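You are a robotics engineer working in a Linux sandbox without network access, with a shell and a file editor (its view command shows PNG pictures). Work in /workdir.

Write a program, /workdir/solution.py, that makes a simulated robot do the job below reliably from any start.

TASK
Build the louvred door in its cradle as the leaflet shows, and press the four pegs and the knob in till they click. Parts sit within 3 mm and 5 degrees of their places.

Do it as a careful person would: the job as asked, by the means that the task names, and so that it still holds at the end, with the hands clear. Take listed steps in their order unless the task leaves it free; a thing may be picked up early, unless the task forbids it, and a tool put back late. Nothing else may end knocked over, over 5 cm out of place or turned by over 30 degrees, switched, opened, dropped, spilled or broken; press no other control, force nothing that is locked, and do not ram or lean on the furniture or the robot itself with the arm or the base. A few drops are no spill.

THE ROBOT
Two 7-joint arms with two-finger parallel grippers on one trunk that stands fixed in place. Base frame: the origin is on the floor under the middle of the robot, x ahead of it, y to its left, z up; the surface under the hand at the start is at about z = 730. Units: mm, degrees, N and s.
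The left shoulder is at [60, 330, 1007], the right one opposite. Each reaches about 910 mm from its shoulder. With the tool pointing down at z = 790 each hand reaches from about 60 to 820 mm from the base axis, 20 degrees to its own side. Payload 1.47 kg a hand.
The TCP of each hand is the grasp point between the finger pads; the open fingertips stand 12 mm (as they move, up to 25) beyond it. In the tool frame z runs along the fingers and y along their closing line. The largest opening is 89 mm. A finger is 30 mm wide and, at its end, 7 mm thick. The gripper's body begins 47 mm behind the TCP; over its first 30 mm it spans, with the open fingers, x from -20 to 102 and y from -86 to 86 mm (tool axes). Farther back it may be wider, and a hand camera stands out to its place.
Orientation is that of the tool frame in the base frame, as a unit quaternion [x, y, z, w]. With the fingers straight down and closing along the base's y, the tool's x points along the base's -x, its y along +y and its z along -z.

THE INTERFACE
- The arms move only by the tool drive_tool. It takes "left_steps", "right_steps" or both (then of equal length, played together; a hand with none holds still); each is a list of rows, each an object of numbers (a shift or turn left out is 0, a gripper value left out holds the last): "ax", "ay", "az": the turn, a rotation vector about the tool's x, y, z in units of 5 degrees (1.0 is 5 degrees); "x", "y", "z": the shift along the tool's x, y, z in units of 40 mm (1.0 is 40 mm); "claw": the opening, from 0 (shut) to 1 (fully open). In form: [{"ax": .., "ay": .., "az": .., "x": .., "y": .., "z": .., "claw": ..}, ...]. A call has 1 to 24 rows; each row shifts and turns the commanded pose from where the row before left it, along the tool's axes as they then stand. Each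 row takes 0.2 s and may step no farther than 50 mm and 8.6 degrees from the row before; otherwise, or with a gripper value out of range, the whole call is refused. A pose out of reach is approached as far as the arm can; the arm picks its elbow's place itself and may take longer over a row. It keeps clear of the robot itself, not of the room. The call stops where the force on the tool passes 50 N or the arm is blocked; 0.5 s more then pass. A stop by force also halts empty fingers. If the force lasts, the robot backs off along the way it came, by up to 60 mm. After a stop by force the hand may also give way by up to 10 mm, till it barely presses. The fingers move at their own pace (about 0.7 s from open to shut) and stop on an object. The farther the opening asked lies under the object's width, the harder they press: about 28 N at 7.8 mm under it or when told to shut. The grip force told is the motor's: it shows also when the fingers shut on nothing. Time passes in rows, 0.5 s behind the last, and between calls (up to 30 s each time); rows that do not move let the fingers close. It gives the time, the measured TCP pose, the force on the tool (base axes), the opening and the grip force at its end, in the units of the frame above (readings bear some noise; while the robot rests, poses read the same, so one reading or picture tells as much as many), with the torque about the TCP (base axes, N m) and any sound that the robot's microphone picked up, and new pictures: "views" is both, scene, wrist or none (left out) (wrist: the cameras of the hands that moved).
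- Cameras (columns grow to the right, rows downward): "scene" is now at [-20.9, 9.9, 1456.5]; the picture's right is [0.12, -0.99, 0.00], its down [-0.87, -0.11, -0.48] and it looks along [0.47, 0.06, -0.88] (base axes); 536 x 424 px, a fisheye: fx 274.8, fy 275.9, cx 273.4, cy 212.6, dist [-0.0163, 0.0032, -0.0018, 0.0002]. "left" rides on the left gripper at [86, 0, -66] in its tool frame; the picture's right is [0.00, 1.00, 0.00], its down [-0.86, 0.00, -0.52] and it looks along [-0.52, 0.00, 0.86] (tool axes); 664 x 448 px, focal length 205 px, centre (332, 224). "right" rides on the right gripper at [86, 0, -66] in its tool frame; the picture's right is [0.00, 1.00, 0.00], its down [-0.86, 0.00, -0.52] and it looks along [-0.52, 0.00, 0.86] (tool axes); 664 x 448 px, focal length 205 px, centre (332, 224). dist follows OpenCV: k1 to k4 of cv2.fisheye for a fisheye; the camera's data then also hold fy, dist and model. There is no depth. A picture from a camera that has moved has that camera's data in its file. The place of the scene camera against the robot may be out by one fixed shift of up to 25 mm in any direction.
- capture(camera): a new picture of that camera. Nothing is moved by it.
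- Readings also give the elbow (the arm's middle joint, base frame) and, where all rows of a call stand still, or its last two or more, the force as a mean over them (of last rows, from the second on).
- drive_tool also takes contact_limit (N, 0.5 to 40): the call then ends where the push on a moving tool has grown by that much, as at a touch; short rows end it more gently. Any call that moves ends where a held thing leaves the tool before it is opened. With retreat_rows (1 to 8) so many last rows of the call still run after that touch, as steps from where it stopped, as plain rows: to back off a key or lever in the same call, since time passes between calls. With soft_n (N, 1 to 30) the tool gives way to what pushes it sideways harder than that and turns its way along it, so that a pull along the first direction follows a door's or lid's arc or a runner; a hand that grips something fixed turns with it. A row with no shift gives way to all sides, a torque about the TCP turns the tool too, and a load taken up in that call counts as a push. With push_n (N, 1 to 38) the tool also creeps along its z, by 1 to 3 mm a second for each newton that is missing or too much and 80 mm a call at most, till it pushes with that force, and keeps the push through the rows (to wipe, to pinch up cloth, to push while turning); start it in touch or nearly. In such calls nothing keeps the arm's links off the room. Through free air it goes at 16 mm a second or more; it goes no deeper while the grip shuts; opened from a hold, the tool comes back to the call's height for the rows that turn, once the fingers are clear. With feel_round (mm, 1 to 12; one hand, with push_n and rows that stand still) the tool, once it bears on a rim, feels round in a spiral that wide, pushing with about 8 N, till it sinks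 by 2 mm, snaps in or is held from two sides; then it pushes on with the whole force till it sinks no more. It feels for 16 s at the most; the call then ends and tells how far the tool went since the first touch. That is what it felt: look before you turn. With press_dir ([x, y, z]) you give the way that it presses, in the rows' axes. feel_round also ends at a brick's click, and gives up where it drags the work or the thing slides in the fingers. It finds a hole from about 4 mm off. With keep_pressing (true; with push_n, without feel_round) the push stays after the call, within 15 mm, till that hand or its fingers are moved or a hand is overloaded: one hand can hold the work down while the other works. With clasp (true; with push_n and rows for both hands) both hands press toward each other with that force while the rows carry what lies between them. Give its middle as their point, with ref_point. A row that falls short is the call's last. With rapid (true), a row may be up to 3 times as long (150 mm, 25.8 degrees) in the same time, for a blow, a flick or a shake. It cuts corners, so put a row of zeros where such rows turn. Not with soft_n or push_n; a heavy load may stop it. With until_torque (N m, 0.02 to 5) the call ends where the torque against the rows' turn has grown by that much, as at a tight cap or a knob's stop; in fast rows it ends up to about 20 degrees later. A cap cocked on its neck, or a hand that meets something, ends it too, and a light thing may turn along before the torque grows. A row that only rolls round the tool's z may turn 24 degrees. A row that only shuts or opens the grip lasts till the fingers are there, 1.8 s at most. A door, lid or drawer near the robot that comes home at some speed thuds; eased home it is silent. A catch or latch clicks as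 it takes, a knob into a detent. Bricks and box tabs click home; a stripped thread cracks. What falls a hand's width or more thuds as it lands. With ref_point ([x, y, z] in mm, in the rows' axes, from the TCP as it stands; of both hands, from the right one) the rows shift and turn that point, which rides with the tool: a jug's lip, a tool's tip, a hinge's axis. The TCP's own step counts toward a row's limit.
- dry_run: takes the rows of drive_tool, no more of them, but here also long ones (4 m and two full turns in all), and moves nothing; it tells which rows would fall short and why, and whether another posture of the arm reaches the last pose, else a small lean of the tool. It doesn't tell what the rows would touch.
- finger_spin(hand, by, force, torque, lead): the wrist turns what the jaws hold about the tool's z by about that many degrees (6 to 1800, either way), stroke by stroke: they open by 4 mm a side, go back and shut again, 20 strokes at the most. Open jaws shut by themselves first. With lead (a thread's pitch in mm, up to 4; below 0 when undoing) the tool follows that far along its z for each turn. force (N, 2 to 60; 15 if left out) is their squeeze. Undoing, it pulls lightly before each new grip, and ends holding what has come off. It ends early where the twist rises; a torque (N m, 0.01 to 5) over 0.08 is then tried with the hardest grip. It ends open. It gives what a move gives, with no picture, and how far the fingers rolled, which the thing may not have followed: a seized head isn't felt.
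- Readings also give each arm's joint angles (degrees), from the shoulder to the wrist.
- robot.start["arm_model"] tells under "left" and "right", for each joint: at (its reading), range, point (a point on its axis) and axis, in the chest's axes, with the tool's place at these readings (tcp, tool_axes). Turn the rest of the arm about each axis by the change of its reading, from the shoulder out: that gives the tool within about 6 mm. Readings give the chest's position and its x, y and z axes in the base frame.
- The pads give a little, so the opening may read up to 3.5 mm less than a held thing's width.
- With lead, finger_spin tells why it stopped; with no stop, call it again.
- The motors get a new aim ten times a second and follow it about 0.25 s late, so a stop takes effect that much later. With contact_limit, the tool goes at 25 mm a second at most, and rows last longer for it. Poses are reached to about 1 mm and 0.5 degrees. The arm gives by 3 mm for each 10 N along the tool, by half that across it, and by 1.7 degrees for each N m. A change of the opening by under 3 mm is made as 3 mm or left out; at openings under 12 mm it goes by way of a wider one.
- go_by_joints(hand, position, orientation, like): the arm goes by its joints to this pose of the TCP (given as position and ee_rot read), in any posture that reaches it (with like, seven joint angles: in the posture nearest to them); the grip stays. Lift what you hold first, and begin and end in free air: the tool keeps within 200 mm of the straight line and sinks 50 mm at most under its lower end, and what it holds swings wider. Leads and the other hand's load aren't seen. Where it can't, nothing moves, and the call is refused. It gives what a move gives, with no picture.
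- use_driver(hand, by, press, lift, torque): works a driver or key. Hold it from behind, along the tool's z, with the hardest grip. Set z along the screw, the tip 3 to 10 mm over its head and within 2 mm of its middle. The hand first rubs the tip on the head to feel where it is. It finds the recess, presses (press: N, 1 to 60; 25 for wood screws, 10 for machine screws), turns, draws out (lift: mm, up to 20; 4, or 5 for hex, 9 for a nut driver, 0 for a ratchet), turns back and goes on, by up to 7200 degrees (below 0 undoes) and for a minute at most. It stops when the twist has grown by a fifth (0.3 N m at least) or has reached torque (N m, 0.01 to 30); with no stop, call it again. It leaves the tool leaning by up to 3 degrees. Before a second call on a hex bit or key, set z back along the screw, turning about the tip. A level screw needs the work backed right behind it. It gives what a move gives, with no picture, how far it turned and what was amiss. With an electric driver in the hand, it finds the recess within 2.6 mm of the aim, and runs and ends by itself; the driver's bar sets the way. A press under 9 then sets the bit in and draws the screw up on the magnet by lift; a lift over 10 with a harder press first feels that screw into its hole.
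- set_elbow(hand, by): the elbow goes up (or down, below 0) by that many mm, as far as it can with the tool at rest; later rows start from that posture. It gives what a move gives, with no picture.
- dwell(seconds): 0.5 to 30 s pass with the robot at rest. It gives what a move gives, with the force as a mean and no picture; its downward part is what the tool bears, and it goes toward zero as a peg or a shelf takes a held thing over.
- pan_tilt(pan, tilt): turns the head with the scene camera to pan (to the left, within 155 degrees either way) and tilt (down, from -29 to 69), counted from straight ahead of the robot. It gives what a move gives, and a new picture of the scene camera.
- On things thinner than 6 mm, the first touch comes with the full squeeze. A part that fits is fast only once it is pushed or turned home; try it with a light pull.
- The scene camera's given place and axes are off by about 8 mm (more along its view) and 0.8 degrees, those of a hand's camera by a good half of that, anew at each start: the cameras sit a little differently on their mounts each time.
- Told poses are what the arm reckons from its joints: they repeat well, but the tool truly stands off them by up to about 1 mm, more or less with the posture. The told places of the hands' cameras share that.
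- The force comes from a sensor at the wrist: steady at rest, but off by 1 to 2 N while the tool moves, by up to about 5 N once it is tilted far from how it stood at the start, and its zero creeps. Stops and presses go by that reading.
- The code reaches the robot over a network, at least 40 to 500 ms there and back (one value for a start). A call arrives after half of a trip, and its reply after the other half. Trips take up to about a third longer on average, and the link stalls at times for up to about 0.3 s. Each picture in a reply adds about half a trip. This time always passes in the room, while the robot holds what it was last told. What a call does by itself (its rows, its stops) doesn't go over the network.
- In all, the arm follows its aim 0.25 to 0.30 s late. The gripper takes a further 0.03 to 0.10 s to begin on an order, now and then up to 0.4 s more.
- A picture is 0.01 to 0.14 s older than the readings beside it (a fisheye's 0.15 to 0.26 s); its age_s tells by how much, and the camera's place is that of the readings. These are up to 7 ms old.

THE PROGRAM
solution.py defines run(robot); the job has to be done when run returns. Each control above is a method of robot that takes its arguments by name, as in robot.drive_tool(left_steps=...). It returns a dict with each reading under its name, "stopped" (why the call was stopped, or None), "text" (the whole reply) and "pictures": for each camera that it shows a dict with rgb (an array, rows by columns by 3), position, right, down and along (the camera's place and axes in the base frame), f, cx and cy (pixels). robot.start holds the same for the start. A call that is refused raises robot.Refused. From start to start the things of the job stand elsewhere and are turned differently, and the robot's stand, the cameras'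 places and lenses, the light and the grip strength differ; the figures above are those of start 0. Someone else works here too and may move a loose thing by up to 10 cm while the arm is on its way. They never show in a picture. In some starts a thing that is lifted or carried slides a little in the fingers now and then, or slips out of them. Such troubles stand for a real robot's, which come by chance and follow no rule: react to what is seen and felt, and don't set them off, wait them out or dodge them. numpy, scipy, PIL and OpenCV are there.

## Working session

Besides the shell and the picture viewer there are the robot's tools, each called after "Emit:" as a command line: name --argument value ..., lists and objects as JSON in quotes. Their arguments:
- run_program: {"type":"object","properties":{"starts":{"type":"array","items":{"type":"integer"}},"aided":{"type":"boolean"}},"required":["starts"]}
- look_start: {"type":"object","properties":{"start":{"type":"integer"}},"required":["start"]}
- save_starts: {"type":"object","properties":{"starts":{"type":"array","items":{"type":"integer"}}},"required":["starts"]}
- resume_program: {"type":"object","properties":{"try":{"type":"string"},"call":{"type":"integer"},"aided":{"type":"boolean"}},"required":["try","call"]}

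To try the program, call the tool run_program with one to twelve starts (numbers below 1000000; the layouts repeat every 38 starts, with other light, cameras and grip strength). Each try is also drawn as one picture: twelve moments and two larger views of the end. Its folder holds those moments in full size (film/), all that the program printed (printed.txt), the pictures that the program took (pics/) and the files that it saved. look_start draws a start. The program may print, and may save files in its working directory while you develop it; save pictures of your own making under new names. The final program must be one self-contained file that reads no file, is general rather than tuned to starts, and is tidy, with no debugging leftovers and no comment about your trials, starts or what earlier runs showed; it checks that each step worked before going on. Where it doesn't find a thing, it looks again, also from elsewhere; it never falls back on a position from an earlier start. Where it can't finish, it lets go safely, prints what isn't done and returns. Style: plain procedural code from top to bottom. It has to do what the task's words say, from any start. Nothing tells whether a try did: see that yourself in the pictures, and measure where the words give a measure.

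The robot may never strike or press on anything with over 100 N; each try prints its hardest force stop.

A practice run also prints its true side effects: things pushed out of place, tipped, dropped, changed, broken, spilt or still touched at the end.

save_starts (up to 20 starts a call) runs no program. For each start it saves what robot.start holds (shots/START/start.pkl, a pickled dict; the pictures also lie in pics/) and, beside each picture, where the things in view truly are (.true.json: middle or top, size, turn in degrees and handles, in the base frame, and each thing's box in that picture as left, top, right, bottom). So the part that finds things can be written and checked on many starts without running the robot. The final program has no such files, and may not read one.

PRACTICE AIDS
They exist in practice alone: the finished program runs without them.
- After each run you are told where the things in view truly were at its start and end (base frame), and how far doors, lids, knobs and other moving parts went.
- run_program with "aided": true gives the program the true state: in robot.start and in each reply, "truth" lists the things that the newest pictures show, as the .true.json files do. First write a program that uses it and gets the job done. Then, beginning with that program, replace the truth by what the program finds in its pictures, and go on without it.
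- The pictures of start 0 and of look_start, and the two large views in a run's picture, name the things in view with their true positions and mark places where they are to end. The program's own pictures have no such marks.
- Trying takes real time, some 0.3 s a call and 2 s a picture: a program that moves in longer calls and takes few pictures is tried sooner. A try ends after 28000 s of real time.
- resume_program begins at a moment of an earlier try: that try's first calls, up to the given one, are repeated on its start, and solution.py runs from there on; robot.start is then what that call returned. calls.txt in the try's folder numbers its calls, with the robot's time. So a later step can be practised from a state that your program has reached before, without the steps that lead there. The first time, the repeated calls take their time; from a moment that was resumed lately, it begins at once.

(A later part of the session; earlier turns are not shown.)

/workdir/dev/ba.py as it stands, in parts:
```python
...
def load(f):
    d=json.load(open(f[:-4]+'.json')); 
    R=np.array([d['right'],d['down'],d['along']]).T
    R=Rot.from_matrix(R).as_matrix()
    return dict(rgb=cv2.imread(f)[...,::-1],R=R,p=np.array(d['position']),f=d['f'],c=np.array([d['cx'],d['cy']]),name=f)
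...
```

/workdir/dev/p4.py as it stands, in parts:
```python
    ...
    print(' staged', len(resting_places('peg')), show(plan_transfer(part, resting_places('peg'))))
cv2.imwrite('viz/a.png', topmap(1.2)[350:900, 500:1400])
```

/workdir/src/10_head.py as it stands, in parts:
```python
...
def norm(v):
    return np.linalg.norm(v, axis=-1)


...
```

View /workdir/runs/049_start387/film.png

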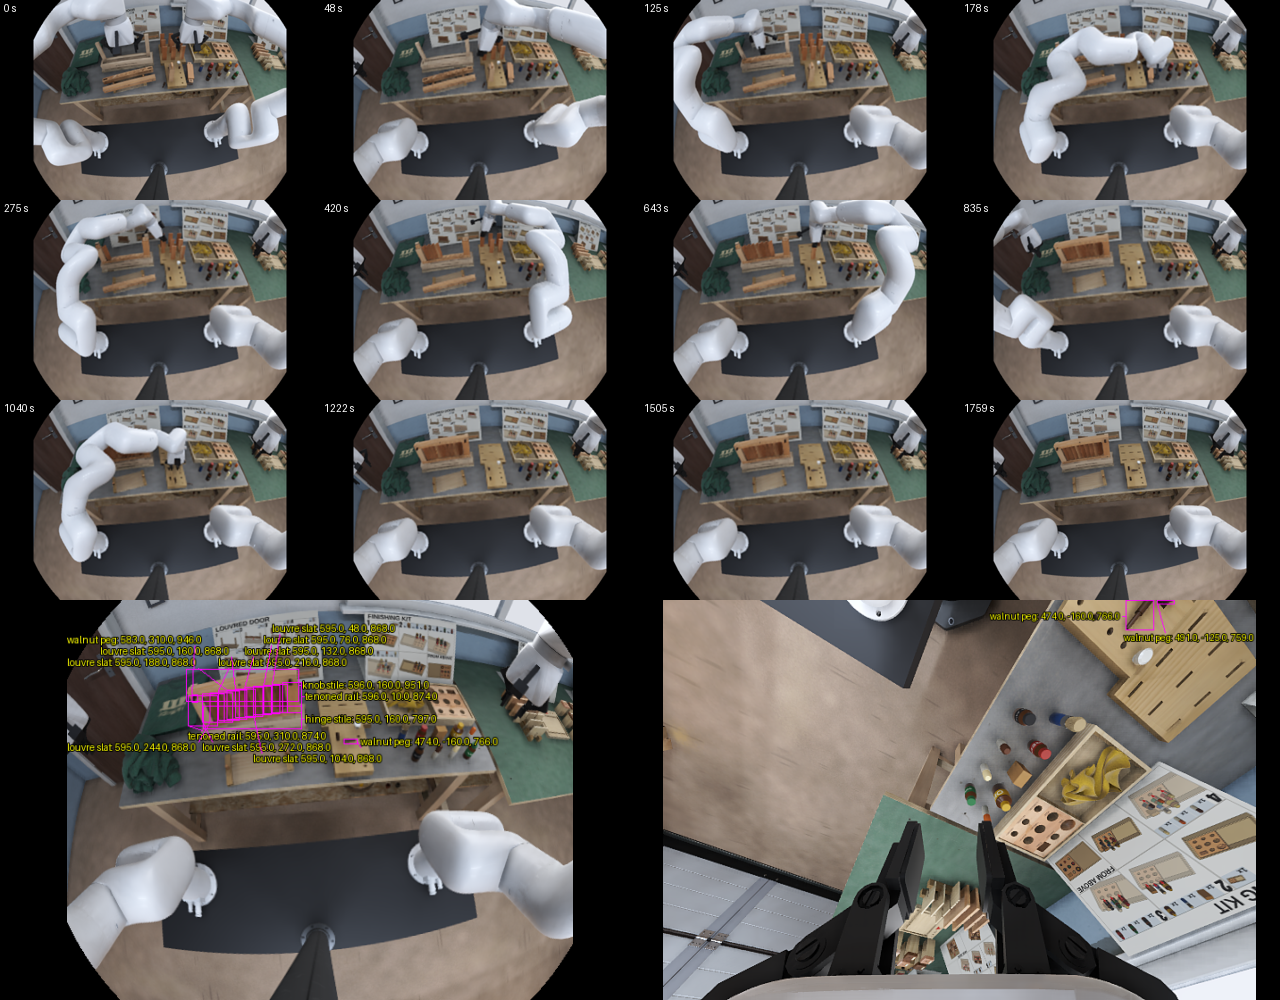

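```bash
cd /workdir && ls runs/049_start387/pics | grep png | tail -n 125 | tr '\n' ' '; echo; awk '$1>=560 {printf "%s:%s:%s ", $1, $2, substr($4,1,2)}' runs/049_start387/calls.txt | cut -c1-6000; cat runs/049_start387/pics/$(ls runs/049_start387/pics | grep json | tail -n 1); cat dev/v6.py
```

```text
549_left.png 553_left.png 556_left.png 559_left.png 563_right.png 566_right.png 569_right.png 572_right.png 575_right.png 578_right.png 582_right.png 584_right.png 586_right.png 588_right.png 590_right.png 592_right.png 595_right.png 603_right.png 607_right.png 609_right.png 611_right.png 622_right.png 634_right.png 642_right.png 645_right.png 647_right.png 649_right.png 660_left.png 672_left.png 675_left.png 677_left.png 680_left.png 683_left.png 686_left.png 690_right.png 693_right.png 695_right.png 699_right.png 702_right.png 705_right.png 708_right.png 710_right.png 712_right.png 714_right.png 716_right.png 718_right.png 724_left.png 732_left.png 735_left.png 737_left.png 739_left.png 748_left.png 760_right.png 763_right.png 771_right.png 774_right.png 776_right.png 778_right.png 785_right.png 795_left.png 798_left.png 801_left.png 804_left.png 807_left.png 810_left.png 814_right.png 817_right.png 819_right.png 822_right.png 825_right.png 828_right.png 832_right.png 834_right.png 836_right.png 838_right.png 840_right.png 842_right.png 845_right.png 854_left.png 857_left.png 860_left.png 863_left.png 866_left.png 869_left.png 873_right.png 877_right.png 879_right.png 882_right.png 885_right.png 888_right.png 891_right.png 893_right.png 895_right.png 897_right.png 899_right.png 901_right.png 904_right.png 914_left.png 917_left.png 920_left.png 923_left.png 926_left.png 929_left.png 933_right.png 936_right.png 938_right.png 941_right.png 944_right.png 947_right.png 950_right.png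 952_right.png 955_right.png 957_right.png 959_right.png 961_right.png 964_right.png 973_left.png 976_left.png 979_left.png 982_left.png 985_left.png 988_left.png 992_right.png 995_right.png 997_right.png 
560:948.9:dr 561:950.5:dr 562:952.0:dr 563:954.1:dr 564:956.1:dr 565:957.9:dr 566:960.1:go 567:961.5:go 568:962.4:dr 569:963.8:dr 570:965.9:dr 571:966.8:dr 572:972.6:dr 573:974.1:dr 574:975.2:dr 575:977.1:dr 576:986.9:go 577:988.4:go 578:989.9:dr 579:990.9:dr 580:992.5:dr 581:993.9:dr 582:995.9:dr 583:997.0:dr 584:998.1:dr 585:999.5:dr 586:1001.0:dr 587:1001.9:dr 588:1003.6:go 589:1005.4:go 590:1006.3:dr 591:1008.3:dr 592:1009.3:dr 593:1011.4:dr 594:1012.3:dr 595:1014.6:dr 596:1015.5:dr 597:1016.4:dr 598:1018.1:dr 599:1019.3:dr 600:1021.0:dr 601:1028.3:go 602:1032.0:go 603:1033.9:go 604:1035.2:dr 605:1036.2:dr 606:1037.7:dr 607:1038.8:dr 608:1040.5:dr 609:1041.6:dr 610:1042.8:dr 611:1045.3:dr 612:1048.0:go 613:1051.7:go 614:1052.8:dr 615:1055.4:go 616:1056.4:dr 617:1058.1:go 618:1059.2:go 619:1060.1:dr 620:1062.7:go 621:1064.5:dr 622:1066.5:go 623:1067.7:go 624:1069.5:dr 625:1071.0:go 626:1073.0:go 627:1073.9:dr 628:1075.9:go 629:1077.2:go 630:1078.2:dr 631:1079.4:dr 632:1082.9:go 633:1084.8:go 634:1085.7:dr 635:1087.9:go 636:1089.0:go 637:1090.7:dr 638:1092.7:go 639:1093.8:dr 640:1095.0:go 641:1097.1:go 642:1098.8:dr 643:1100.4:go 644:1102.6:go 645:1103.5:dr 646:1105.5:go 647:1106.8:go 648:1107.7:dr 649:1121.7:dr 650:1125.1:go 651:1126.1:dr 652:1128.3:go 653:1129.3:dr 654:1131.6:go 655:1132.6:dr 656:1135.1:go 657:1136.0:dr 658:1137.5:go 659:1138.4:dr 660:1140.0:go 661:1140.9:dr 662:1151.7:go 663:1153.8:go 664:1157.4:go 665:1158.7:dr 666:1159.6:dr 667:1161.1:dr 668:1162.4:dr 669:1164.2:dr 670:1165.5:dr 671:1166.6:dr 672:1167.9:dr 673:1169.5:dr 674:1170.4:dr 675:1173.2:go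 676:1175.3:go 677:1176.3:dr 678:1180.2:dr 679:1181.2:dr 680:1182.8:dr 681:1183.7:dr 682:1186.2:dr 683:1189.3:dr 684:1190.6:dr 685:1191.7:dr 686:1193.6:dr 687:1195.4:dr 688:1197.1:go 689:1198.3:go 690:1199.3:dr 691:1200.6:dr 692:1202.7:dr 693:1203.6:dr 694:1209.4:dr 695:1210.9:dr 696:1212.1:dr 697:1214.0:dr 698:1221.6:go 699:1227.5:go 700:1228.6:dr 701:1229.6:dr 702:1235.6:go 703:1237.0:dr 704:1238.0:dr 705:1239.6:dr 706:1240.9:dr 707:1243.1:dr 708:1244.2:dr 709:1245.3:dr 710:1246.6:dr 711:1248.1:dr 712:1249.0:dr 713:1250.7:go 714:1252.8:go 715:1254.5:dr 716:1256.5:dr 717:1257.5:dr 718:1259.6:dr 719:1260.6:dr 720:1262.8:dr 721:1264.5:dr 722:1265.9:dr 723:1267.8:dr 724:1274.8:go 725:1275.9:dr 726:1276.9:dr 727:1278.3:dr 728:1279.9:dr 729:1281.1:dr 730:1282.3:dr 731:1284.8:dr 732:1287.4:go 733:1288.9:dr 734:1290.6:go 735:1291.5:dr 736:1292.7:go 737:1294.8:go 738:1296.5:dr 739:1298.1:go 740:1299.2:go 741:1300.1:dr 742:1301.5:go 743:1303.2:go 744:1304.2:dr 745:1306.3:go 746:1307.7:go 747:1308.7:dr 748:1310.8:go 749:1312.1:go 750:1313.0:dr 751:1314.5:dr 752:1318.1:go 753:1320.2:go 754:1321.9:dr 755:1323.3:go 756:1325.0:go 757:1325.9:dr 758:1327.8:go 759:1328.8:dr 760:1330.0:go 761:1331.3:go 762:1332.2:dr 763:1333.8:go 764:1336.0:go 765:1336.9:dr 766:1339.0:go 767:1340.3:go 768:1341.2:dr 769:1354.2:dr 770:1357.5:go 771:1358.4:dr 772:1359.9:go 773:1360.8:dr 774:1362.5:go 775:1363.4:dr 776:1366.0:go 777:1366.9:dr 778:1368.5:go 779:1369.4:dr 780:1371.8:go 781:1372.8:dr 782:1383.0:go 783:1384.4:dr 784:1385.3:dr 785:1386.7:dr 786:1388.2:dr 787:1389.5:dr 788:1390.6:dr 789:1393.2:dr 790:1395.6:go 791:1396.5:dr 792:1398.3:go 793:1399.3:dr 794:1400.5:go 795:1401.9:go 796:1402.8:dr 797:1404.2:go 798:1405.5:go 799:1406.4:dr 800:1407.8:go 801:1409.6:go 802:1410.5:dr 803:1412.6:go 804:1414.0:go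 805:1414.9:dr 806:1417.0:go 807:1418.3:go 808:1419.2:dr 809:1420.5:dr 810:1424.0:go 811:1425.5:go 812:1426.4:dr 813:1427.8:go 814:1430.0:go 815:1430.9:dr 816:1433.5:go 817:1434.4:dr 818:1435.6:go 819:1437.7:go 820:1439.5:dr 821:1441.0:go 822:1443.1:go 823:1444.1:dr 824:1446.0:go 825:1447.3:go 826:1448.3:dr 827:1461.9:dr 828:1465.5:go 829:1466.4:dr 830:1468.0:go 831:1469.0:dr 832:1470.6:go 833:1471.5:dr 834:1474.1:go 835:1475.1:dr 836:1476.6:go 837:1477.5:dr 838:1479.9:go 839:1480.8:dr 840:1492.7:go 841:1494.0:dr 842:1494.9:dr 843:1496.5:dr 844:1497.9:dr 845:1499.1:dr 846:1500.3:dr 847:1502.8:dr 848:1505.4:go 849:1506.3:dr 850:1508.3:go 851:1509.2:dr 852:1510.9:go 853:1512.2:go 854:1513.1:dr 855:1514.4:go 856:1515.7:go 857:1516.6:dr 858:1518.8:go 859:1519.9:go 860:1521.6:dr 861:1523.9:go 862:1525.8:go 863:1527.6:dr 864:1529.7:go 865:1531.1:go 866:1532.1:dr 867:1533.5:dr 868:1537.1:go 869:1538.4:go 870:1539.3:dr 871:1540.7:go 872:1542.1:go 873:1543.0:dr 874:1545.0:go 875:1545.9:dr 876:1548.2:go 877:1550.0:go 878:1551.0:dr 879:1552.8:go 880:1554.8:go 881:1555.8:dr 882:1557.7:go 883:1559.0:go 884:1559.9:dr 885:1576.8:dr 886:1580.3:go 887:1581.2:dr 888:1583.5:go 889:1585.3:dr 890:1587.0:go 891:1588.0:dr 892:1590.6:go 893:1591.5:dr 894:1593.2:go 895:1594.1:dr 896:1596.5:go 897:1597.4:dr 898:1609.2:go 899:1610.5:dr 900:1611.4:dr 901:1613.0:dr 902:1614.3:dr 903:1615.5:dr 904:1616.6:dr 905:1619.2:dr 906:1621.8:go 907:1622.7:dr 908:1625.1:go 909:1626.0:dr 910:1627.4:go 911:1628.7:go 912:1629.6:dr 913:1631.0:go 914:1632.2:go 915:1633.1:dr 916:1635.4:go 917:1637.1:go 918:1638.1:dr 919:1639.7:go 920:1641.9:go 921:1642.8:dr 922:1644.9:go 923:1646.2:go 924:1647.1:dr 925:1648.6:dr 926:1652.1:go 927:1653.7:go 928:1654.6:dr 929:1656.3:go 930:1657.4:go 931:1658.3:dr 932:1660.2:go 933:1661.1:dr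 934:1662.3:go 935:1663.8:go 936:1664.8:dr 937:1666.4:go 938:1668.5:go 939:1669.4:dr 940:1671.5:go 941:1672.8:go 942:1673.7:dr 943:1691.1:dr 944:1694.6:go 945:1695.5:dr 946:1697.8:go 947:1699.5:dr 948:1701.1:go 949:1702.0:dr 950:1704.6:go 951:1705.5:dr 952:1707.2:go 953:1708.1:dr 954:1710.4:go 955:1711.4:dr 956:1745.9:go 957:1747.0:dr 958:1747.9:dr 959:1749.5:dr 960:1751.1:dr 961:1752.3:dr 962:1753.5:dr 963:1756.0:dr 964:1758.6:go 
{"position": [483.2, -16.3, 1100.0], "right": [0.4245, 0.9054, -0.0036], "down": [0.8699, -0.4067, 0.2791], "along": [0.2512, -0.1217, -0.9602], "f": 205.3, "cx": 332.0, "cy": 224.0, "age_s": 0.014}# python dev/v6.py RUN n1 n2 ... : whole pictures with the model (add 'p' for plain)
exec(open('dev/lib.py').read())
ims=[]
for a in sys.argv[1:]:
    if 'start' in a: L=load_log(a); continue
    e=entry(L,int(a.rstrip('p'))); v=restore(e); print(e['n'],e['tag'],e['hand']); ims.append(draw(v,[] if 'p' in a else None,sc=1,mask=False,gain=1.2))
sheet(ims,min(len(ims),2))
```

```bash
cd /workdir && sed -n '/^def fit_door_from/,$p' src/60_move.py
```

```text
def fit_door_from(views, pose):
    """Fits the cradle and what is in it, beginning at this pose. Tells how well the pictures bear that out."""
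    the('cradle')['pose'] = pose
    level_door()
    fit(views, door_freedoms())
    hits, total = np.sum([agreement(views, t) for t in [the('cradle')] + [t for t in built() if 'home' in t]], axis=0)
    return hits / (total + 5)


def fit_door(views):
    """Fits the cradle where it was, or where the pictures show it much better after a nudge."""
    before = the('cradle')['pose']
    value = fit_door_from(views, before)
    if value < 0.65:
        grid = itertools.product(range(-8, 9, 2), range(-12, 13, 2), [0], [0], [0], range(-2, 3))
        poses = before @ twist(np.array(list(grid)))
        if fit_door_from(views, poses[pose_scores(views, 'cradle', poses, 300, False).argmax()]) < value + 0.08:
            fit_door_from(views, before)


def fit_all(views, calibrate=False):
    door, others = door_freedoms(), without(the('cradle'), *built(), *all_of('rack'))
    free = door + [freedom([t], (5, 5, 0.7), (0.05, 0.05, 2) if t['kind'] in FIXTURES else 2) for t in others]
    fingers = [freedom(sum(map(fingers_in, views), []), 1e-3, 1e-3)] if calibrate else []
    fit(views, free + fingers, calibrate=calibrate)


def find_fixtures(views, calibration=None):
    """Keeps the cradle and blocks where the pictures still show them, and looks for them otherwise."""
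    for kind in FIXTURES:
        door = built() * (kind == 'cradle')
        for fixture in all_of(kind):
            if kind == 'cradle':
                fit_door(views)
            else:
                fit(views, [freedom([fixture], (5, 5, 0.1), (0.02, 0.02, 3))])
            if support(views, fixture) < 0.55:
                THINGS[:] = without(fixture)
        THINGS[:] = without(*door)
        search(views, kind, 1 - len(all_of(kind)), 0.3)
        THINGS.extend(door)
        if not all_of(kind):
            raise Trouble(f'the {kind} was not found')
        level_door()
        if calibration:
            fit_all(calibration, calibrate=True)


def find_parts(views, kinds):
    for kind in kinds:
        if kind in STORES and len(all_of(kind)) < COUNTS[kind]:
            take_stock(views, [kind])
        search(views, kind, COUNTS[kind] - len(all_of(kind)), 0.42)
    for stile in loose('hinge stile') + loose('knob stile'):
        if stile['pose'][:3, 0] @ the('cradle')['pose'][:3, 0] < 0:
            stile['pose'] = stile['pose'] @ spin(180 * Z)


def survey():
    """Finds everything anew. The first time it also finds how the cameras sit."""
    park()
    views, first = look_over_bench(0 if not THINGS else 30), not GREY
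    THINGS[:] = [t for t in THINGS if 'seat' in t or t['kind'] in FIXTURES + ('rack',)]
    if first:
        start = STATE['robot'].start
        opened = [make_view(hand, start['pictures'][hand], start) for hand in HANDS]
        calibrate_on_fingers(opened + views[::3])
        for view in views:
            mask_hand(view)
    find_fixtures(views, first and views + opened)
    if first:
        measure_grey(views)
    take_stock(views, STORES)
    if first:
        fit_all(views + opened, calibrate=True)
    find_parts(views, COUNTS)
    stiles = loose('hinge stile') + loose('knob stile')
    if len(stiles) == 2 and not all_of('rack'):
        THINGS.append(dict(kind='rack', pose=upright((stiles[0]['pose'] + stiles[1]['pose']) / 2, TABLE)))
    map_clutter(views)
    STATE['looked closely'] = False
    return views


def survey_closely(kind):
    """Looks for small parts from close by: round their block, and then farther afield while none is found."""
    ring = np.array([(x, y * side, 0) for x, side in ((-1, 1), (1, -1)) for y in (1, 0, -1)])
    block, cradle = the('rail block')['pose'], the('cradle')['pose']
    for number, points in enumerate((apply(block, ring * (95, 120, 0)), apply(cradle, ring * (45, 150, 0) - 130 * X),
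                                     apply(block, ring * (45, 170, 0) + 220 * X),
                                     apply(cradle, ring * (45, 150, 0) - 260 * X))):
        views = look_closely(points + RANDOM.uniform(-12, 12, points.shape), TABLE + 200)
        if not number:
            THINGS[:] = without(*loose('peg'), *loose('knob'))
            for fixture in FIXTURES[1:]:
                fit(views, [freedom([the(fixture)], (8, 8, 0.1), (0.02, 0.02, 5))], (12, 8, 5, 3))
        level_door()
        fit_all(views)
        find_parts(views, ('knob', 'peg'))
        if loose(kind):
            break
    clear_clutter(loose('peg') + loose('knob'))
    STATE['looked closely'] = True
```

```bash
cd /workdir && cat > dev/p1.py <<'EOF'
# python dev/p1.py RUN x,y,z half n1 n2 ... : crops of the run's pictures round a point
import sys, json, glob, numpy as np, cv2
run, P, half = sys.argv[1], np.array(eval(sys.argv[2]), float), float(sys.argv[3])
ims = []
for n in sys.argv[4:]:
    f = glob.glob(f'runs/{run}/pics/{int(n):03d}_*.png')[0]
    c = json.load(open(f[:-3] + 'json')); im = cv2.imread(f)
    d = P - c['position']; z = d @ c['along']; u = c['cx'] + c['f'] * (d @ c['right']) / z; v = c['cy'] + c['f'] * (d @ c['down']) / z
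    r = half * c['f'] / np.linalg.norm(d) * 1.1; s = 160 / r
    out = cv2.warpAffine(im, np.array([[s, 0, 160 - s * u], [0, s, 160 - s * v]]), (320, 320), flags=cv2.INTER_CUBIC)
    cv2.putText(out, f.split('/')[-1][:-4] + ' ' + str(np.round(c['position']).astype(int).tolist()), (3, 14), 0, 0.45, (0, 255, 255), 1); ims.append(out)
while len(ims) % 4: ims.append(0 * ims[0])
cv2.imwrite('viz/a.png', np.vstack([np.hstack(ims[i:i + 4]) for i in range(0, len(ims), 4)]))
EOF
python dev/p1.py 049_start387 480,-150,760 80 595 603 607 609 611 622 634 642 645 647 649 660 708 724 732 739 748 760 763 771
```

```text
(no output)
```

View /workdir/viz/a.png

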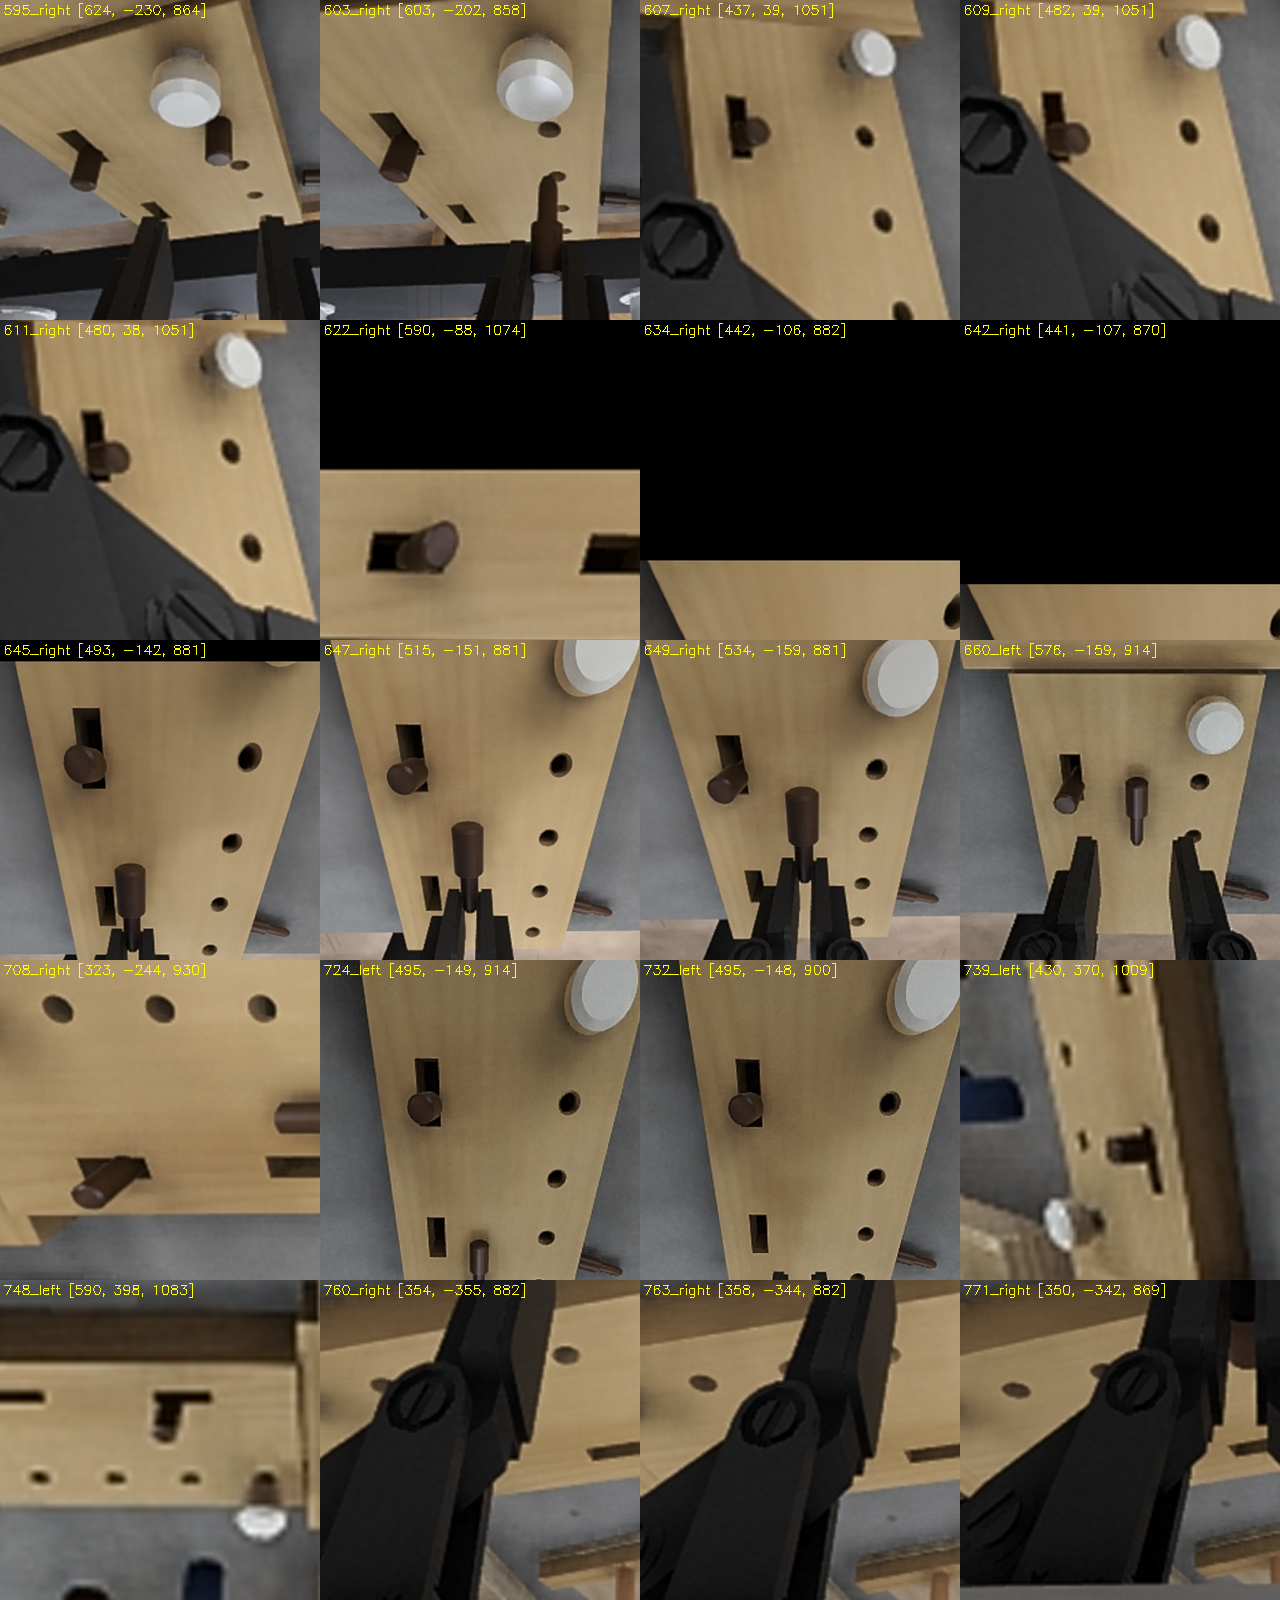

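```bash
cd /workdir && ls runs/049_start387/pics | grep png | sort -n | tail -n 42 | tr '\n' ' '; python dev/p1.py 049_start387 480,-150,760 70 660 774 776 778 785 832 836 842 845 904 964 1023 
```

```text
897_right.png 899_right.png 901_right.png 904_right.png 914_left.png 917_left.png 920_left.png 923_left.png 926_left.png 929_left.png 933_right.png 936_right.png 938_right.png 941_right.png 944_right.png 947_right.png 950_right.png 952_right.png 955_right.png 957_right.png 959_right.png 961_right.png 964_right.png 973_left.png 976_left.png 979_left.png 982_left.png 985_left.png 988_left.png 992_right.png 995_right.png 997_right.png 1000_right.png 1003_right.png 1007_right.png 1010_right.png 1012_right.png 1014_right.png 1016_right.png 1018_right.png 1020_right.png 1023_right.png 
```

View /workdir/viz/a.png

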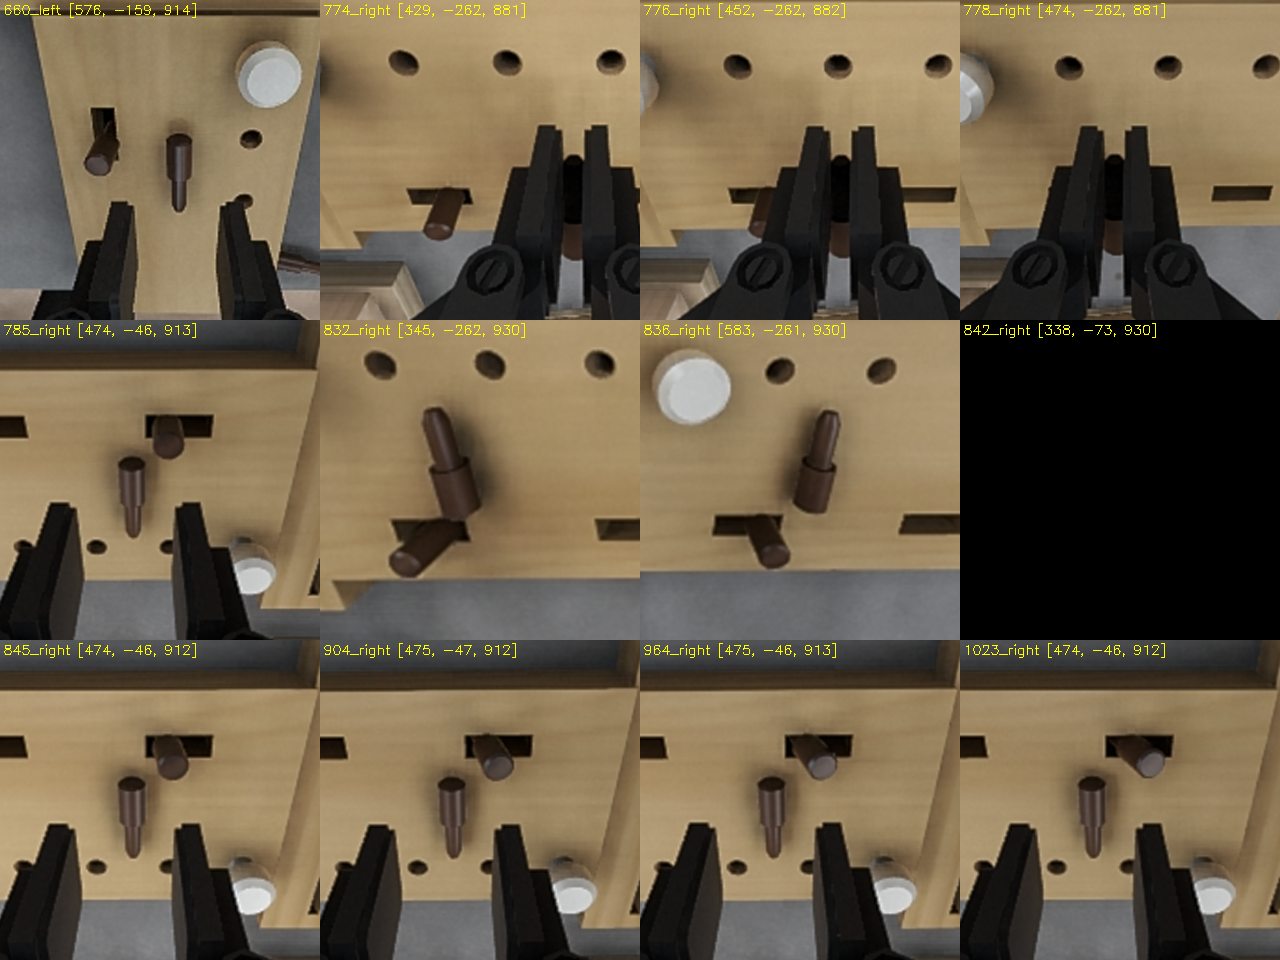

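```bash
cd /workdir && sed -n '1,48p;165,400p' src/40_find.py
```

```text
# ---------------------------------------------------------------- finding things

def edge_map(view):
    """For eight directions, how well each pixel would do for an edge that runs that way."""
    if 'edges' not in view:
        dx, dy = (cv2.Sobel(view['image'], -1, *order) / 8 for order in ((1, 0), (0, 1)))
        doubled = np.sum((dx + 1j * dy) ** 2, axis=2)
        slope = np.sqrt(doubled) / (25 + view['image'].mean(2))
        edges = cv2.Canny((1e4 * slope.real).astype(np.int16), (1e4 * slope.imag).astype(np.int16),
                          350, 600, L2gradient=True)
        layers = []
        for k in range(8):
            wanted = (edges > 0) & (np.cos(np.angle(doubled) - np.pi * (k / 4 + 1)) > 0.77)
            near = np.exp(-(cv2.distanceTransform((~wanted).astype(np.uint8), cv2.DIST_L2, 3) / 2) ** 2)
            layers.append(near - 0.7 * cv2.blur(near, (21, 21)) - 0.1)
        view['edges'] = np.array(layers, np.float16)
    return view['edges']


def evidence(view, points, tangents, masked=True):
    pixels = project(view, points)
    way = project(view, points + tangents) - pixels
    layer = np.round(np.arctan2(way[..., 1], way[..., 0]) * 8 / np.pi).astype(int) % 8
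    at = pixel_index(view, pixels)
    return edge_map(view)[(layer, *at)].astype(float) * (view['unexplained'][at] if masked else 1)


def pose_scores(views, kind, poses, count, masked=True):
    """How well about count edge samples of a shape at each of these poses agree with the pictures."""
    if len(poses) > 2000:
        return np.concatenate([pose_scores(views, kind, some, count, masked)
                               for some in np.array_split(poses, len(poses) // 1000)])
    model = SHAPES[kind]
    chosen = slice(0, None, max(1, len(model['points']) // count) | 1)
    points, tangents = apply(poses, model['points'][chosen]), model['tangent'][chosen] @ poses[:, :3, :3].transpose(0, 2, 1)
    total, back, weight = np.zeros(len(poses)), inverse(poses), model['weight'][chosen] ** (0 if masked else 1)
    for view in views:
        shown = facing(model, apply(back, camera(view)[None, :3, 3])[:, 0], chosen)
        which, sample = np.nonzero(shown)
        total += np.bincount(which, weight[sample] * evidence(view, points[shown], tangents[shown], masked), len(poses))
    return total / weight.sum()


def fingers_in(view):
    pad = shift((0, view['width'] / 2, fingertip(view['width'])))
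    return [dict(kind='finger', view=view, pose=view['tool'] @ spin(side * Z) @ pad) for side in (0, 180)]


def measure_grey(views):
    bench = np.array(list(itertools.product(range(300, 650, 10), range(-400, 400, 10), [TABLE + 1])))
    frames, half = solids_of(THINGS)
    for hand in HANDS:
        samples = []
        for view in [v for v in views if v['hand'] == hand]:
            at = pixel_index(view, project(view, bench))
            samples.append(view['image'][at][view['free'][at] & ~blocked(camera(view)[:3, 3], bench, frames, half)])
        GREY[hand] = np.median(tints(np.concatenate(samples)), axis=0)


def colour_map(view, kind):
    """How much each pixel has a part's colour, from 0 to 1."""
    if kind not in view:
        colour, spread = COLOURS[kind]
        distance = norm((tints(view['image']) - GREY[view['hand']] - colour) / spread)
        view[kind] = np.exp(-0.5 * distance ** 2).astype(np.float32)
    return view[kind] * view['free']


def colour_sum(views, kind, points):
    return sum(colour_map(view, kind)[pixel_index(view, project(view, points))] for view in views)


def spine(kind, count=9):
    """Points along a shape's long axis."""
    boxes = SHAPES[kind]['boxes']
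    low, high = boxes[:, 0].min(0), boxes[:, 1].max(0)
    return along_lines(np.array([[low, high]]) * (high - low == max(high - low)), count)[0]


def colour_share(views, thing):
    """The share of a part's unhidden length that has the right colour, at its middle or beside a sheen on it."""
    points = apply(thing['pose'], spine(thing['kind'], 15) + 2.5 * np.array([0 * X, X, Y, -X, -Y])[:, None])
    values, (frames, half) = [[0]], solids_of(without(thing), 'cores')
    for view in views:
        at = pixel_index(view, project(view, points))
        shown = view['free'][at][0] & ~blocked(camera(view)[:3, 3], points[0], frames, half)
        values.append(np.minimum(1, 2 * colour_map(view, thing['kind'])[at].max(0)[shown]))
    return np.concatenate(values).mean()


def poses_on_colour(views, kind):
    """Poses of a small round part around the points that have its colour in several pictures."""
    heights, spots = np.arange(TABLE + 4, BENCH[1, 2], 2), [np.zeros((0, 3))]
    for view in views:
        blurred = cv2.GaussianBlur(colour_map(view, kind), (0, 0), 2)
        sight = rays(view, np.argwhere((blurred == cv2.dilate(blurred, np.ones((7, 7)))) & (blurred > 0.25))[:, ::-1])
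        eye = camera(view)[:3, 3]
        sight = sight[sight[:, 2] < -0.2]
        points = eye + ((heights - eye[2]) / sight[:, 2:])[..., None] * sight[:, None]
        scores = colour_sum(views, kind, points) * np.all((points > BENCH[0]) & (points < BENCH[1]), -1)
        spots.append(points[np.arange(len(points)), (scores - heights / 200).argmax(1)][scores.max(1) > 0.8])
    spots = np.concatenate(spots)
    near = clearance(solids(shift(spots), np.zeros((1, 2, 3))), solids_of(THINGS), 40)[:, 0]
    spots = spots[np.minimum(near, spots[:, 2] - TABLE) < 32]
    spots, seeds = spots[np.argsort(-colour_sum(views, kind, spots))], []
    while len(spots) and len(seeds) < 60:
        seeds.append(spots[0])
        spots = spots[norm(spots - spots[0]) > 6]
    leans = [turn(yaw * Z) @ turn(tilt * X)
             for tilt, step in ((0, 360), (25, 45), (50, 30), (72, 20), (90, 10), (108, 20), (180, 360))
             for yaw in range(0, 360, step)]
    return (shift(np.reshape(seeds, (-1, 1, 1, 3))) @ frame(leans)[:, None]
            @ shift(np.arange(-15, 16, 5)[:, None] * Z)).reshape(-1, 4, 4)


def distinct(kind, poses, count):
    out = []
    while len(poses) and len(out) < count:
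        out.append(poses[0])
        poses = poses[apart(kind, poses, poses[0]) > 8]
    return np.reshape(out, (-1, 4, 4))


def best_poses(views, kind, poses, keep):
    """The few distinct poses that, after some nudging, agree best with the pictures. Half of these may not show a part."""
    def colour(some, seen):
        return colour_sum(seen, kind, apply(some, spine(kind, 5))).mean(1) if kind in COLOURS else np.zeros(len(some))

    def score(some, count):
        each = np.sort([pose_scores([view], kind, some, count) + share * colour(some, [view]) for view in views], axis=0)
        return each[len(views) // 2 * (kind in STORES):].sum(0) - 2 * (some[:, 2, 2] < 0.9) * ('stile' in kind)

    share = 0.04 if SHAPES[kind]['round'] else 0.15
    if kind in COLOURS and not SHAPES[kind]['round']:
        poses = poses[np.argsort(-colour(poses, views))[:15000]]
    poses = poses[np.argsort(-score(poses, 70 if SHAPES[kind]['round'] else 30))[:3000]]
    poses = distinct(kind, poses[overlap(kind, poses) < 6], 80)
    extent = abs(SHAPES[kind]['boxes']).max(axis=(0, 1))
    free = (np.r_[1, 1, 1, 57 / np.hypot(np.roll(extent, 1), np.roll(extent, 2))]
            * ((1, 1, 0, 0, 0, 1) if kind in FIXTURES else 1))
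    nudges = np.concatenate([np.zeros((1, 6)), np.diag(free), -np.diag(free)])
    for step in (4, 3, 2, 2, 1):
        scores = score((poses[:, None] @ twist(step * nudges)).reshape(-1, 4, 4), 60).reshape(len(poses), len(nudges))
        gain = np.maximum(scores - scores[:, :1], 0)
        poses = poses @ twist(step * gain @ nudges / (gain.max(1, keepdims=True) + 1e-9))
    return distinct(kind, poses[np.argsort(-score(poses, 120))], keep)


def merit(views, thing):
    """From 0 to 1, how well the pictures bear out a thing's edges and colour."""
    edges = support(views, thing)
    return edges * colour_share(views, thing) ** 0.5 if thing['kind'] in COLOURS else edges


def turn_right_way(views, peg):
    """Turns a lying peg's pose end for end if the pictures show its colour to be wider at the tip than at the head."""
    wider = 0
    for view in views:
        aside = unit(np.cross(apply(inverse(peg['pose']), camera(view)[None, :3, 3])[0], Z))
        points = np.array([z * Z + r * aside for z in range(4, 17, 2) for r in (-5.5, -4.5, 4.5, 5.5)])
        wider += (colour_sum([view], 'peg', apply(peg['pose'], points)).sum()
                  - colour_sum([view], 'peg', apply(peg['pose'], -points)).sum())
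    if wider < -1 and peg['pose'][2, 2] < 0.5:
        peg['pose'] = peg['pose'] @ spin(180 * X)
        fit(views, [freedom([peg], (3, 3, 0.7), 2)], (3, 2, 1.5))


def settle(views, part):
    """Sets a round part's pose upright, or a peg's flat on the bench or on its block, if it is nearly so."""
    place, axis = part['pose'][:3, 3], part['pose'][:3, 2]
    if axis[2] > 0.98:
        part['pose'] = frame(turn(np.degrees(np.cross(axis, Z))) @ part['pose'][:3, :3], place)
        fit(views, [freedom([part], (2, 2, 0.7), 0.05)], (2, 1.5))
    for level in (TABLE + 6, TABLE + 36):
        if part['kind'] == 'peg' and abs(axis[2]) < 0.3 and abs(place[2] - level) < 5:
            flat = frame(turn(np.degrees(np.cross(axis, unit(axis * (1, 1, 0))))) @ part['pose'][:3, :3],
                         (*place[:2], level))
            if clearance(solids(flat, SHAPES['peg']['cores']), solids_of(without(part), 'cores')).min() > -3:
                part['pose'] = flat


def search_near(views, part):
    """Looks for a part that may have rolled or been nudged a little from its pose."""
    kind, middle = part['kind'], shift(part['pose'][:3, 3])
    lying = kind == 'peg' and abs(part['pose'][2, 2]) < 0.5
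    yaws = np.add.outer((0, 180)[:1 + lying], np.linspace(-24, 24, 9)).reshape(-1, 1)
    steps = shift([(x, y, 0) for x in range(-14, 15, 2) for y in range(-14, 15, 2)])
    poses = (steps[:, None] @ middle @ spin(yaws * Z) @ inverse(middle) @ part['pose']).reshape(-1, 4, 4)
    scores = (pose_scores(views, kind, poses, 120, False)
              + 0.1 * colour_sum(views, kind, apply(poses, spine(kind, 5))).mean(1))
    poses, tried = poses[np.argsort(-scores)[:300]], [(merit(views, part) + (0.02 if kind == 'peg' else 0.15), part['pose'])]
    THINGS[:] = without(part)
    for pose in distinct(kind, poses[overlap(kind, poses) < 3], 6):
        guess = dict(kind=kind, pose=pose)
        fit(views, [freedom([guess], (3, 3, 0.3), (0.5, 0.5, 4) if lying else 2)], (3, 2, 1.5))
        tried.append((merit(views, guess) - 0.12 * (pose[:3, 2] @ part['pose'][:3, 2] < 0), guess['pose']))
    THINGS.append(part)
    part['pose'] = max(tried, key=lambda pair: pair[0])[1]


def rests(thing):
    """Whether a part lies on the bench or touches a known thing."""
    gap = clearance(solids_of([thing]), solids_of(without(thing))).min()
    return min(gap, lowest(thing['kind'], thing['pose']) - TABLE) < (20 if 'stile' in thing['kind'] else 3)


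def search(views, kind, count, least=0.5):
    """Adds up to count things of this kind, as far as the pictures show them."""
    if count < 1:
        return
    model, tried = SHAPES[kind], []
    for view in views:
        mask_known(view)
    poses = poses_on_colour(views, kind) if model['round'] else poses_on_lines(kind, space_lines(views, 12)[0])
    if kind in FIXTURES:
        poses = upright(poses[(poses[:, 2, 2] > 0.985) & (abs(poses[:, 2, 3] - TABLE) < 12)], TABLE)
    else:
        poses = poses[poses[:, 0, 3] < max(t['pose'][0, 3] for t in THINGS if t['kind'] in FIXTURES) + 125]
    poses = poses[lowest(kind, poses) > TABLE - 10]
    for pose in best_poses(views, kind, poses, 20 if model['round'] else 3 + 3 * count):
        thing = dict(kind=kind, pose=pose)
        loose = freedom([thing], (5, 5, 0.1), (0.02, 0.02, 3)) if kind in FIXTURES else freedom([thing], 4, 8)
        fit(views, [loose], (2, 2, 1.5) if model['round'] else (4, 3, 2, 1.5))
        if kind == 'peg':
            turn_right_way(views, thing)
        toppled = 'stile' in kind and thing['pose'][2, 2] < 0.9
        tried.append((merit(views, thing) * (1 if rests(thing) and not toppled else 0.85), thing))
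        if kind == 'peg':
            settle(views, thing)
    for value, thing in sorted(tried, key=lambda pair: -pair[0]):
        if count and value > least and overlap(kind, thing['pose']) < (2 if value < 0.6 else 5):
            THINGS.append(thing)
            count -= 1


def take_stock(views, kinds):
    """Adds the parts of these kinds that stand in their places in the blocks."""
    guesses = [dict(kind=kind, pose=the(STORES[kind][0])['pose'] @ pose) for kind in kinds for pose in STORES[kind][1]]
    guesses = [t for t in guesses if all(apart(t['kind'], t['pose'], o['pose']) > 15 for o in all_of(t['kind']))]
    THINGS.extend(guesses)
    fit(views, [freedom([t], (2, 2, 0.5), 2) for t in guesses])
    THINGS[:] = without(*[t for t in guesses if merit(views, t) < 0.42])


def bare_bench(view):
    """Marks the pixels that show nothing but the bench, lit or in shadow."""
    redness, warmth, brightness = np.moveaxis(tints(cv2.blur(view['image'], (3, 3))) - GREY[view['hand']], -1, 0)
    grey = (abs(redness) < 0.1) & (abs(warmth) < 0.17) & (brightness > -0.9) & (brightness < 0.3) & view['free']
    return cv2.erode(grey.astype(np.uint8), np.ones((5, 5))) > 0


def map_clutter(views):
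    """Notes as columns what stands on the bench and is no part of the job. Upright edges may go on in a rounded top."""
    for view in views:
        mask_known(view)
    lines, scores = space_lines(views, 6)
    lines = lines[scores > 1.5]
    points = along_lines(lines, 12).reshape(-1, 3)
    columns = along_lines(np.stack([points, points * (1, 1, 0) + TABLE * Z], 1), 8)
    solid = sum(bare_bench(view)[pixel_index(view, project(view, columns))] for view in views).sum(1) < len(views) / 6
    to_known = clearance(solids(shift(columns), np.zeros((1, 2, 3))), solids_of(THINGS))[..., 0]
    on_bench = (points[:, 0] > the('rail block')['pose'][0, 3] - 80) & (points[:, 2] > TABLE + 14)
    kept = np.flatnonzero(on_bench & solid & (to_known[:, 0] > 9) & (to_known.min(1) > 4))
    company = [len(set(kept[near] // 12)) for near in cKDTree(points[kept]).query_ball_point(points[kept], 15)]
    kept = kept[(np.array(company) > 2) | (points[kept, 2] < TABLE + 100) & (to_known[kept].min(1) > 19)]
    steep = (abs(unit(lines[:, 1] - lines[:, 0])[:, 2]) > 0.95).repeat(12) & (points[:, 2] > TABLE + 40)
    heights, tops = np.maximum(points[:, 2], (TABLE + 108) * steep), {}
    for cell, height in zip(map(tuple, np.round(points[kept, :2] / 10) * 10), heights[kept]):
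        tops[cell] = max(tops.get(cell, 0), height)
    CLUTTER[:] = [((x - 4, y - 4, TABLE), (x + 4, y + 4, z)) for (x, y), z in tops.items()]


def clear_clutter(parts):
    """Drops the low columns of clutter that have turned out to be these parts."""
    near = clearance(clutter_solids(), solids_of(parts))
    CLUTTER[:] = [box for box, gap in zip(CLUTTER, near) if gap > 8 or box[1][2] > TABLE + 35]
```

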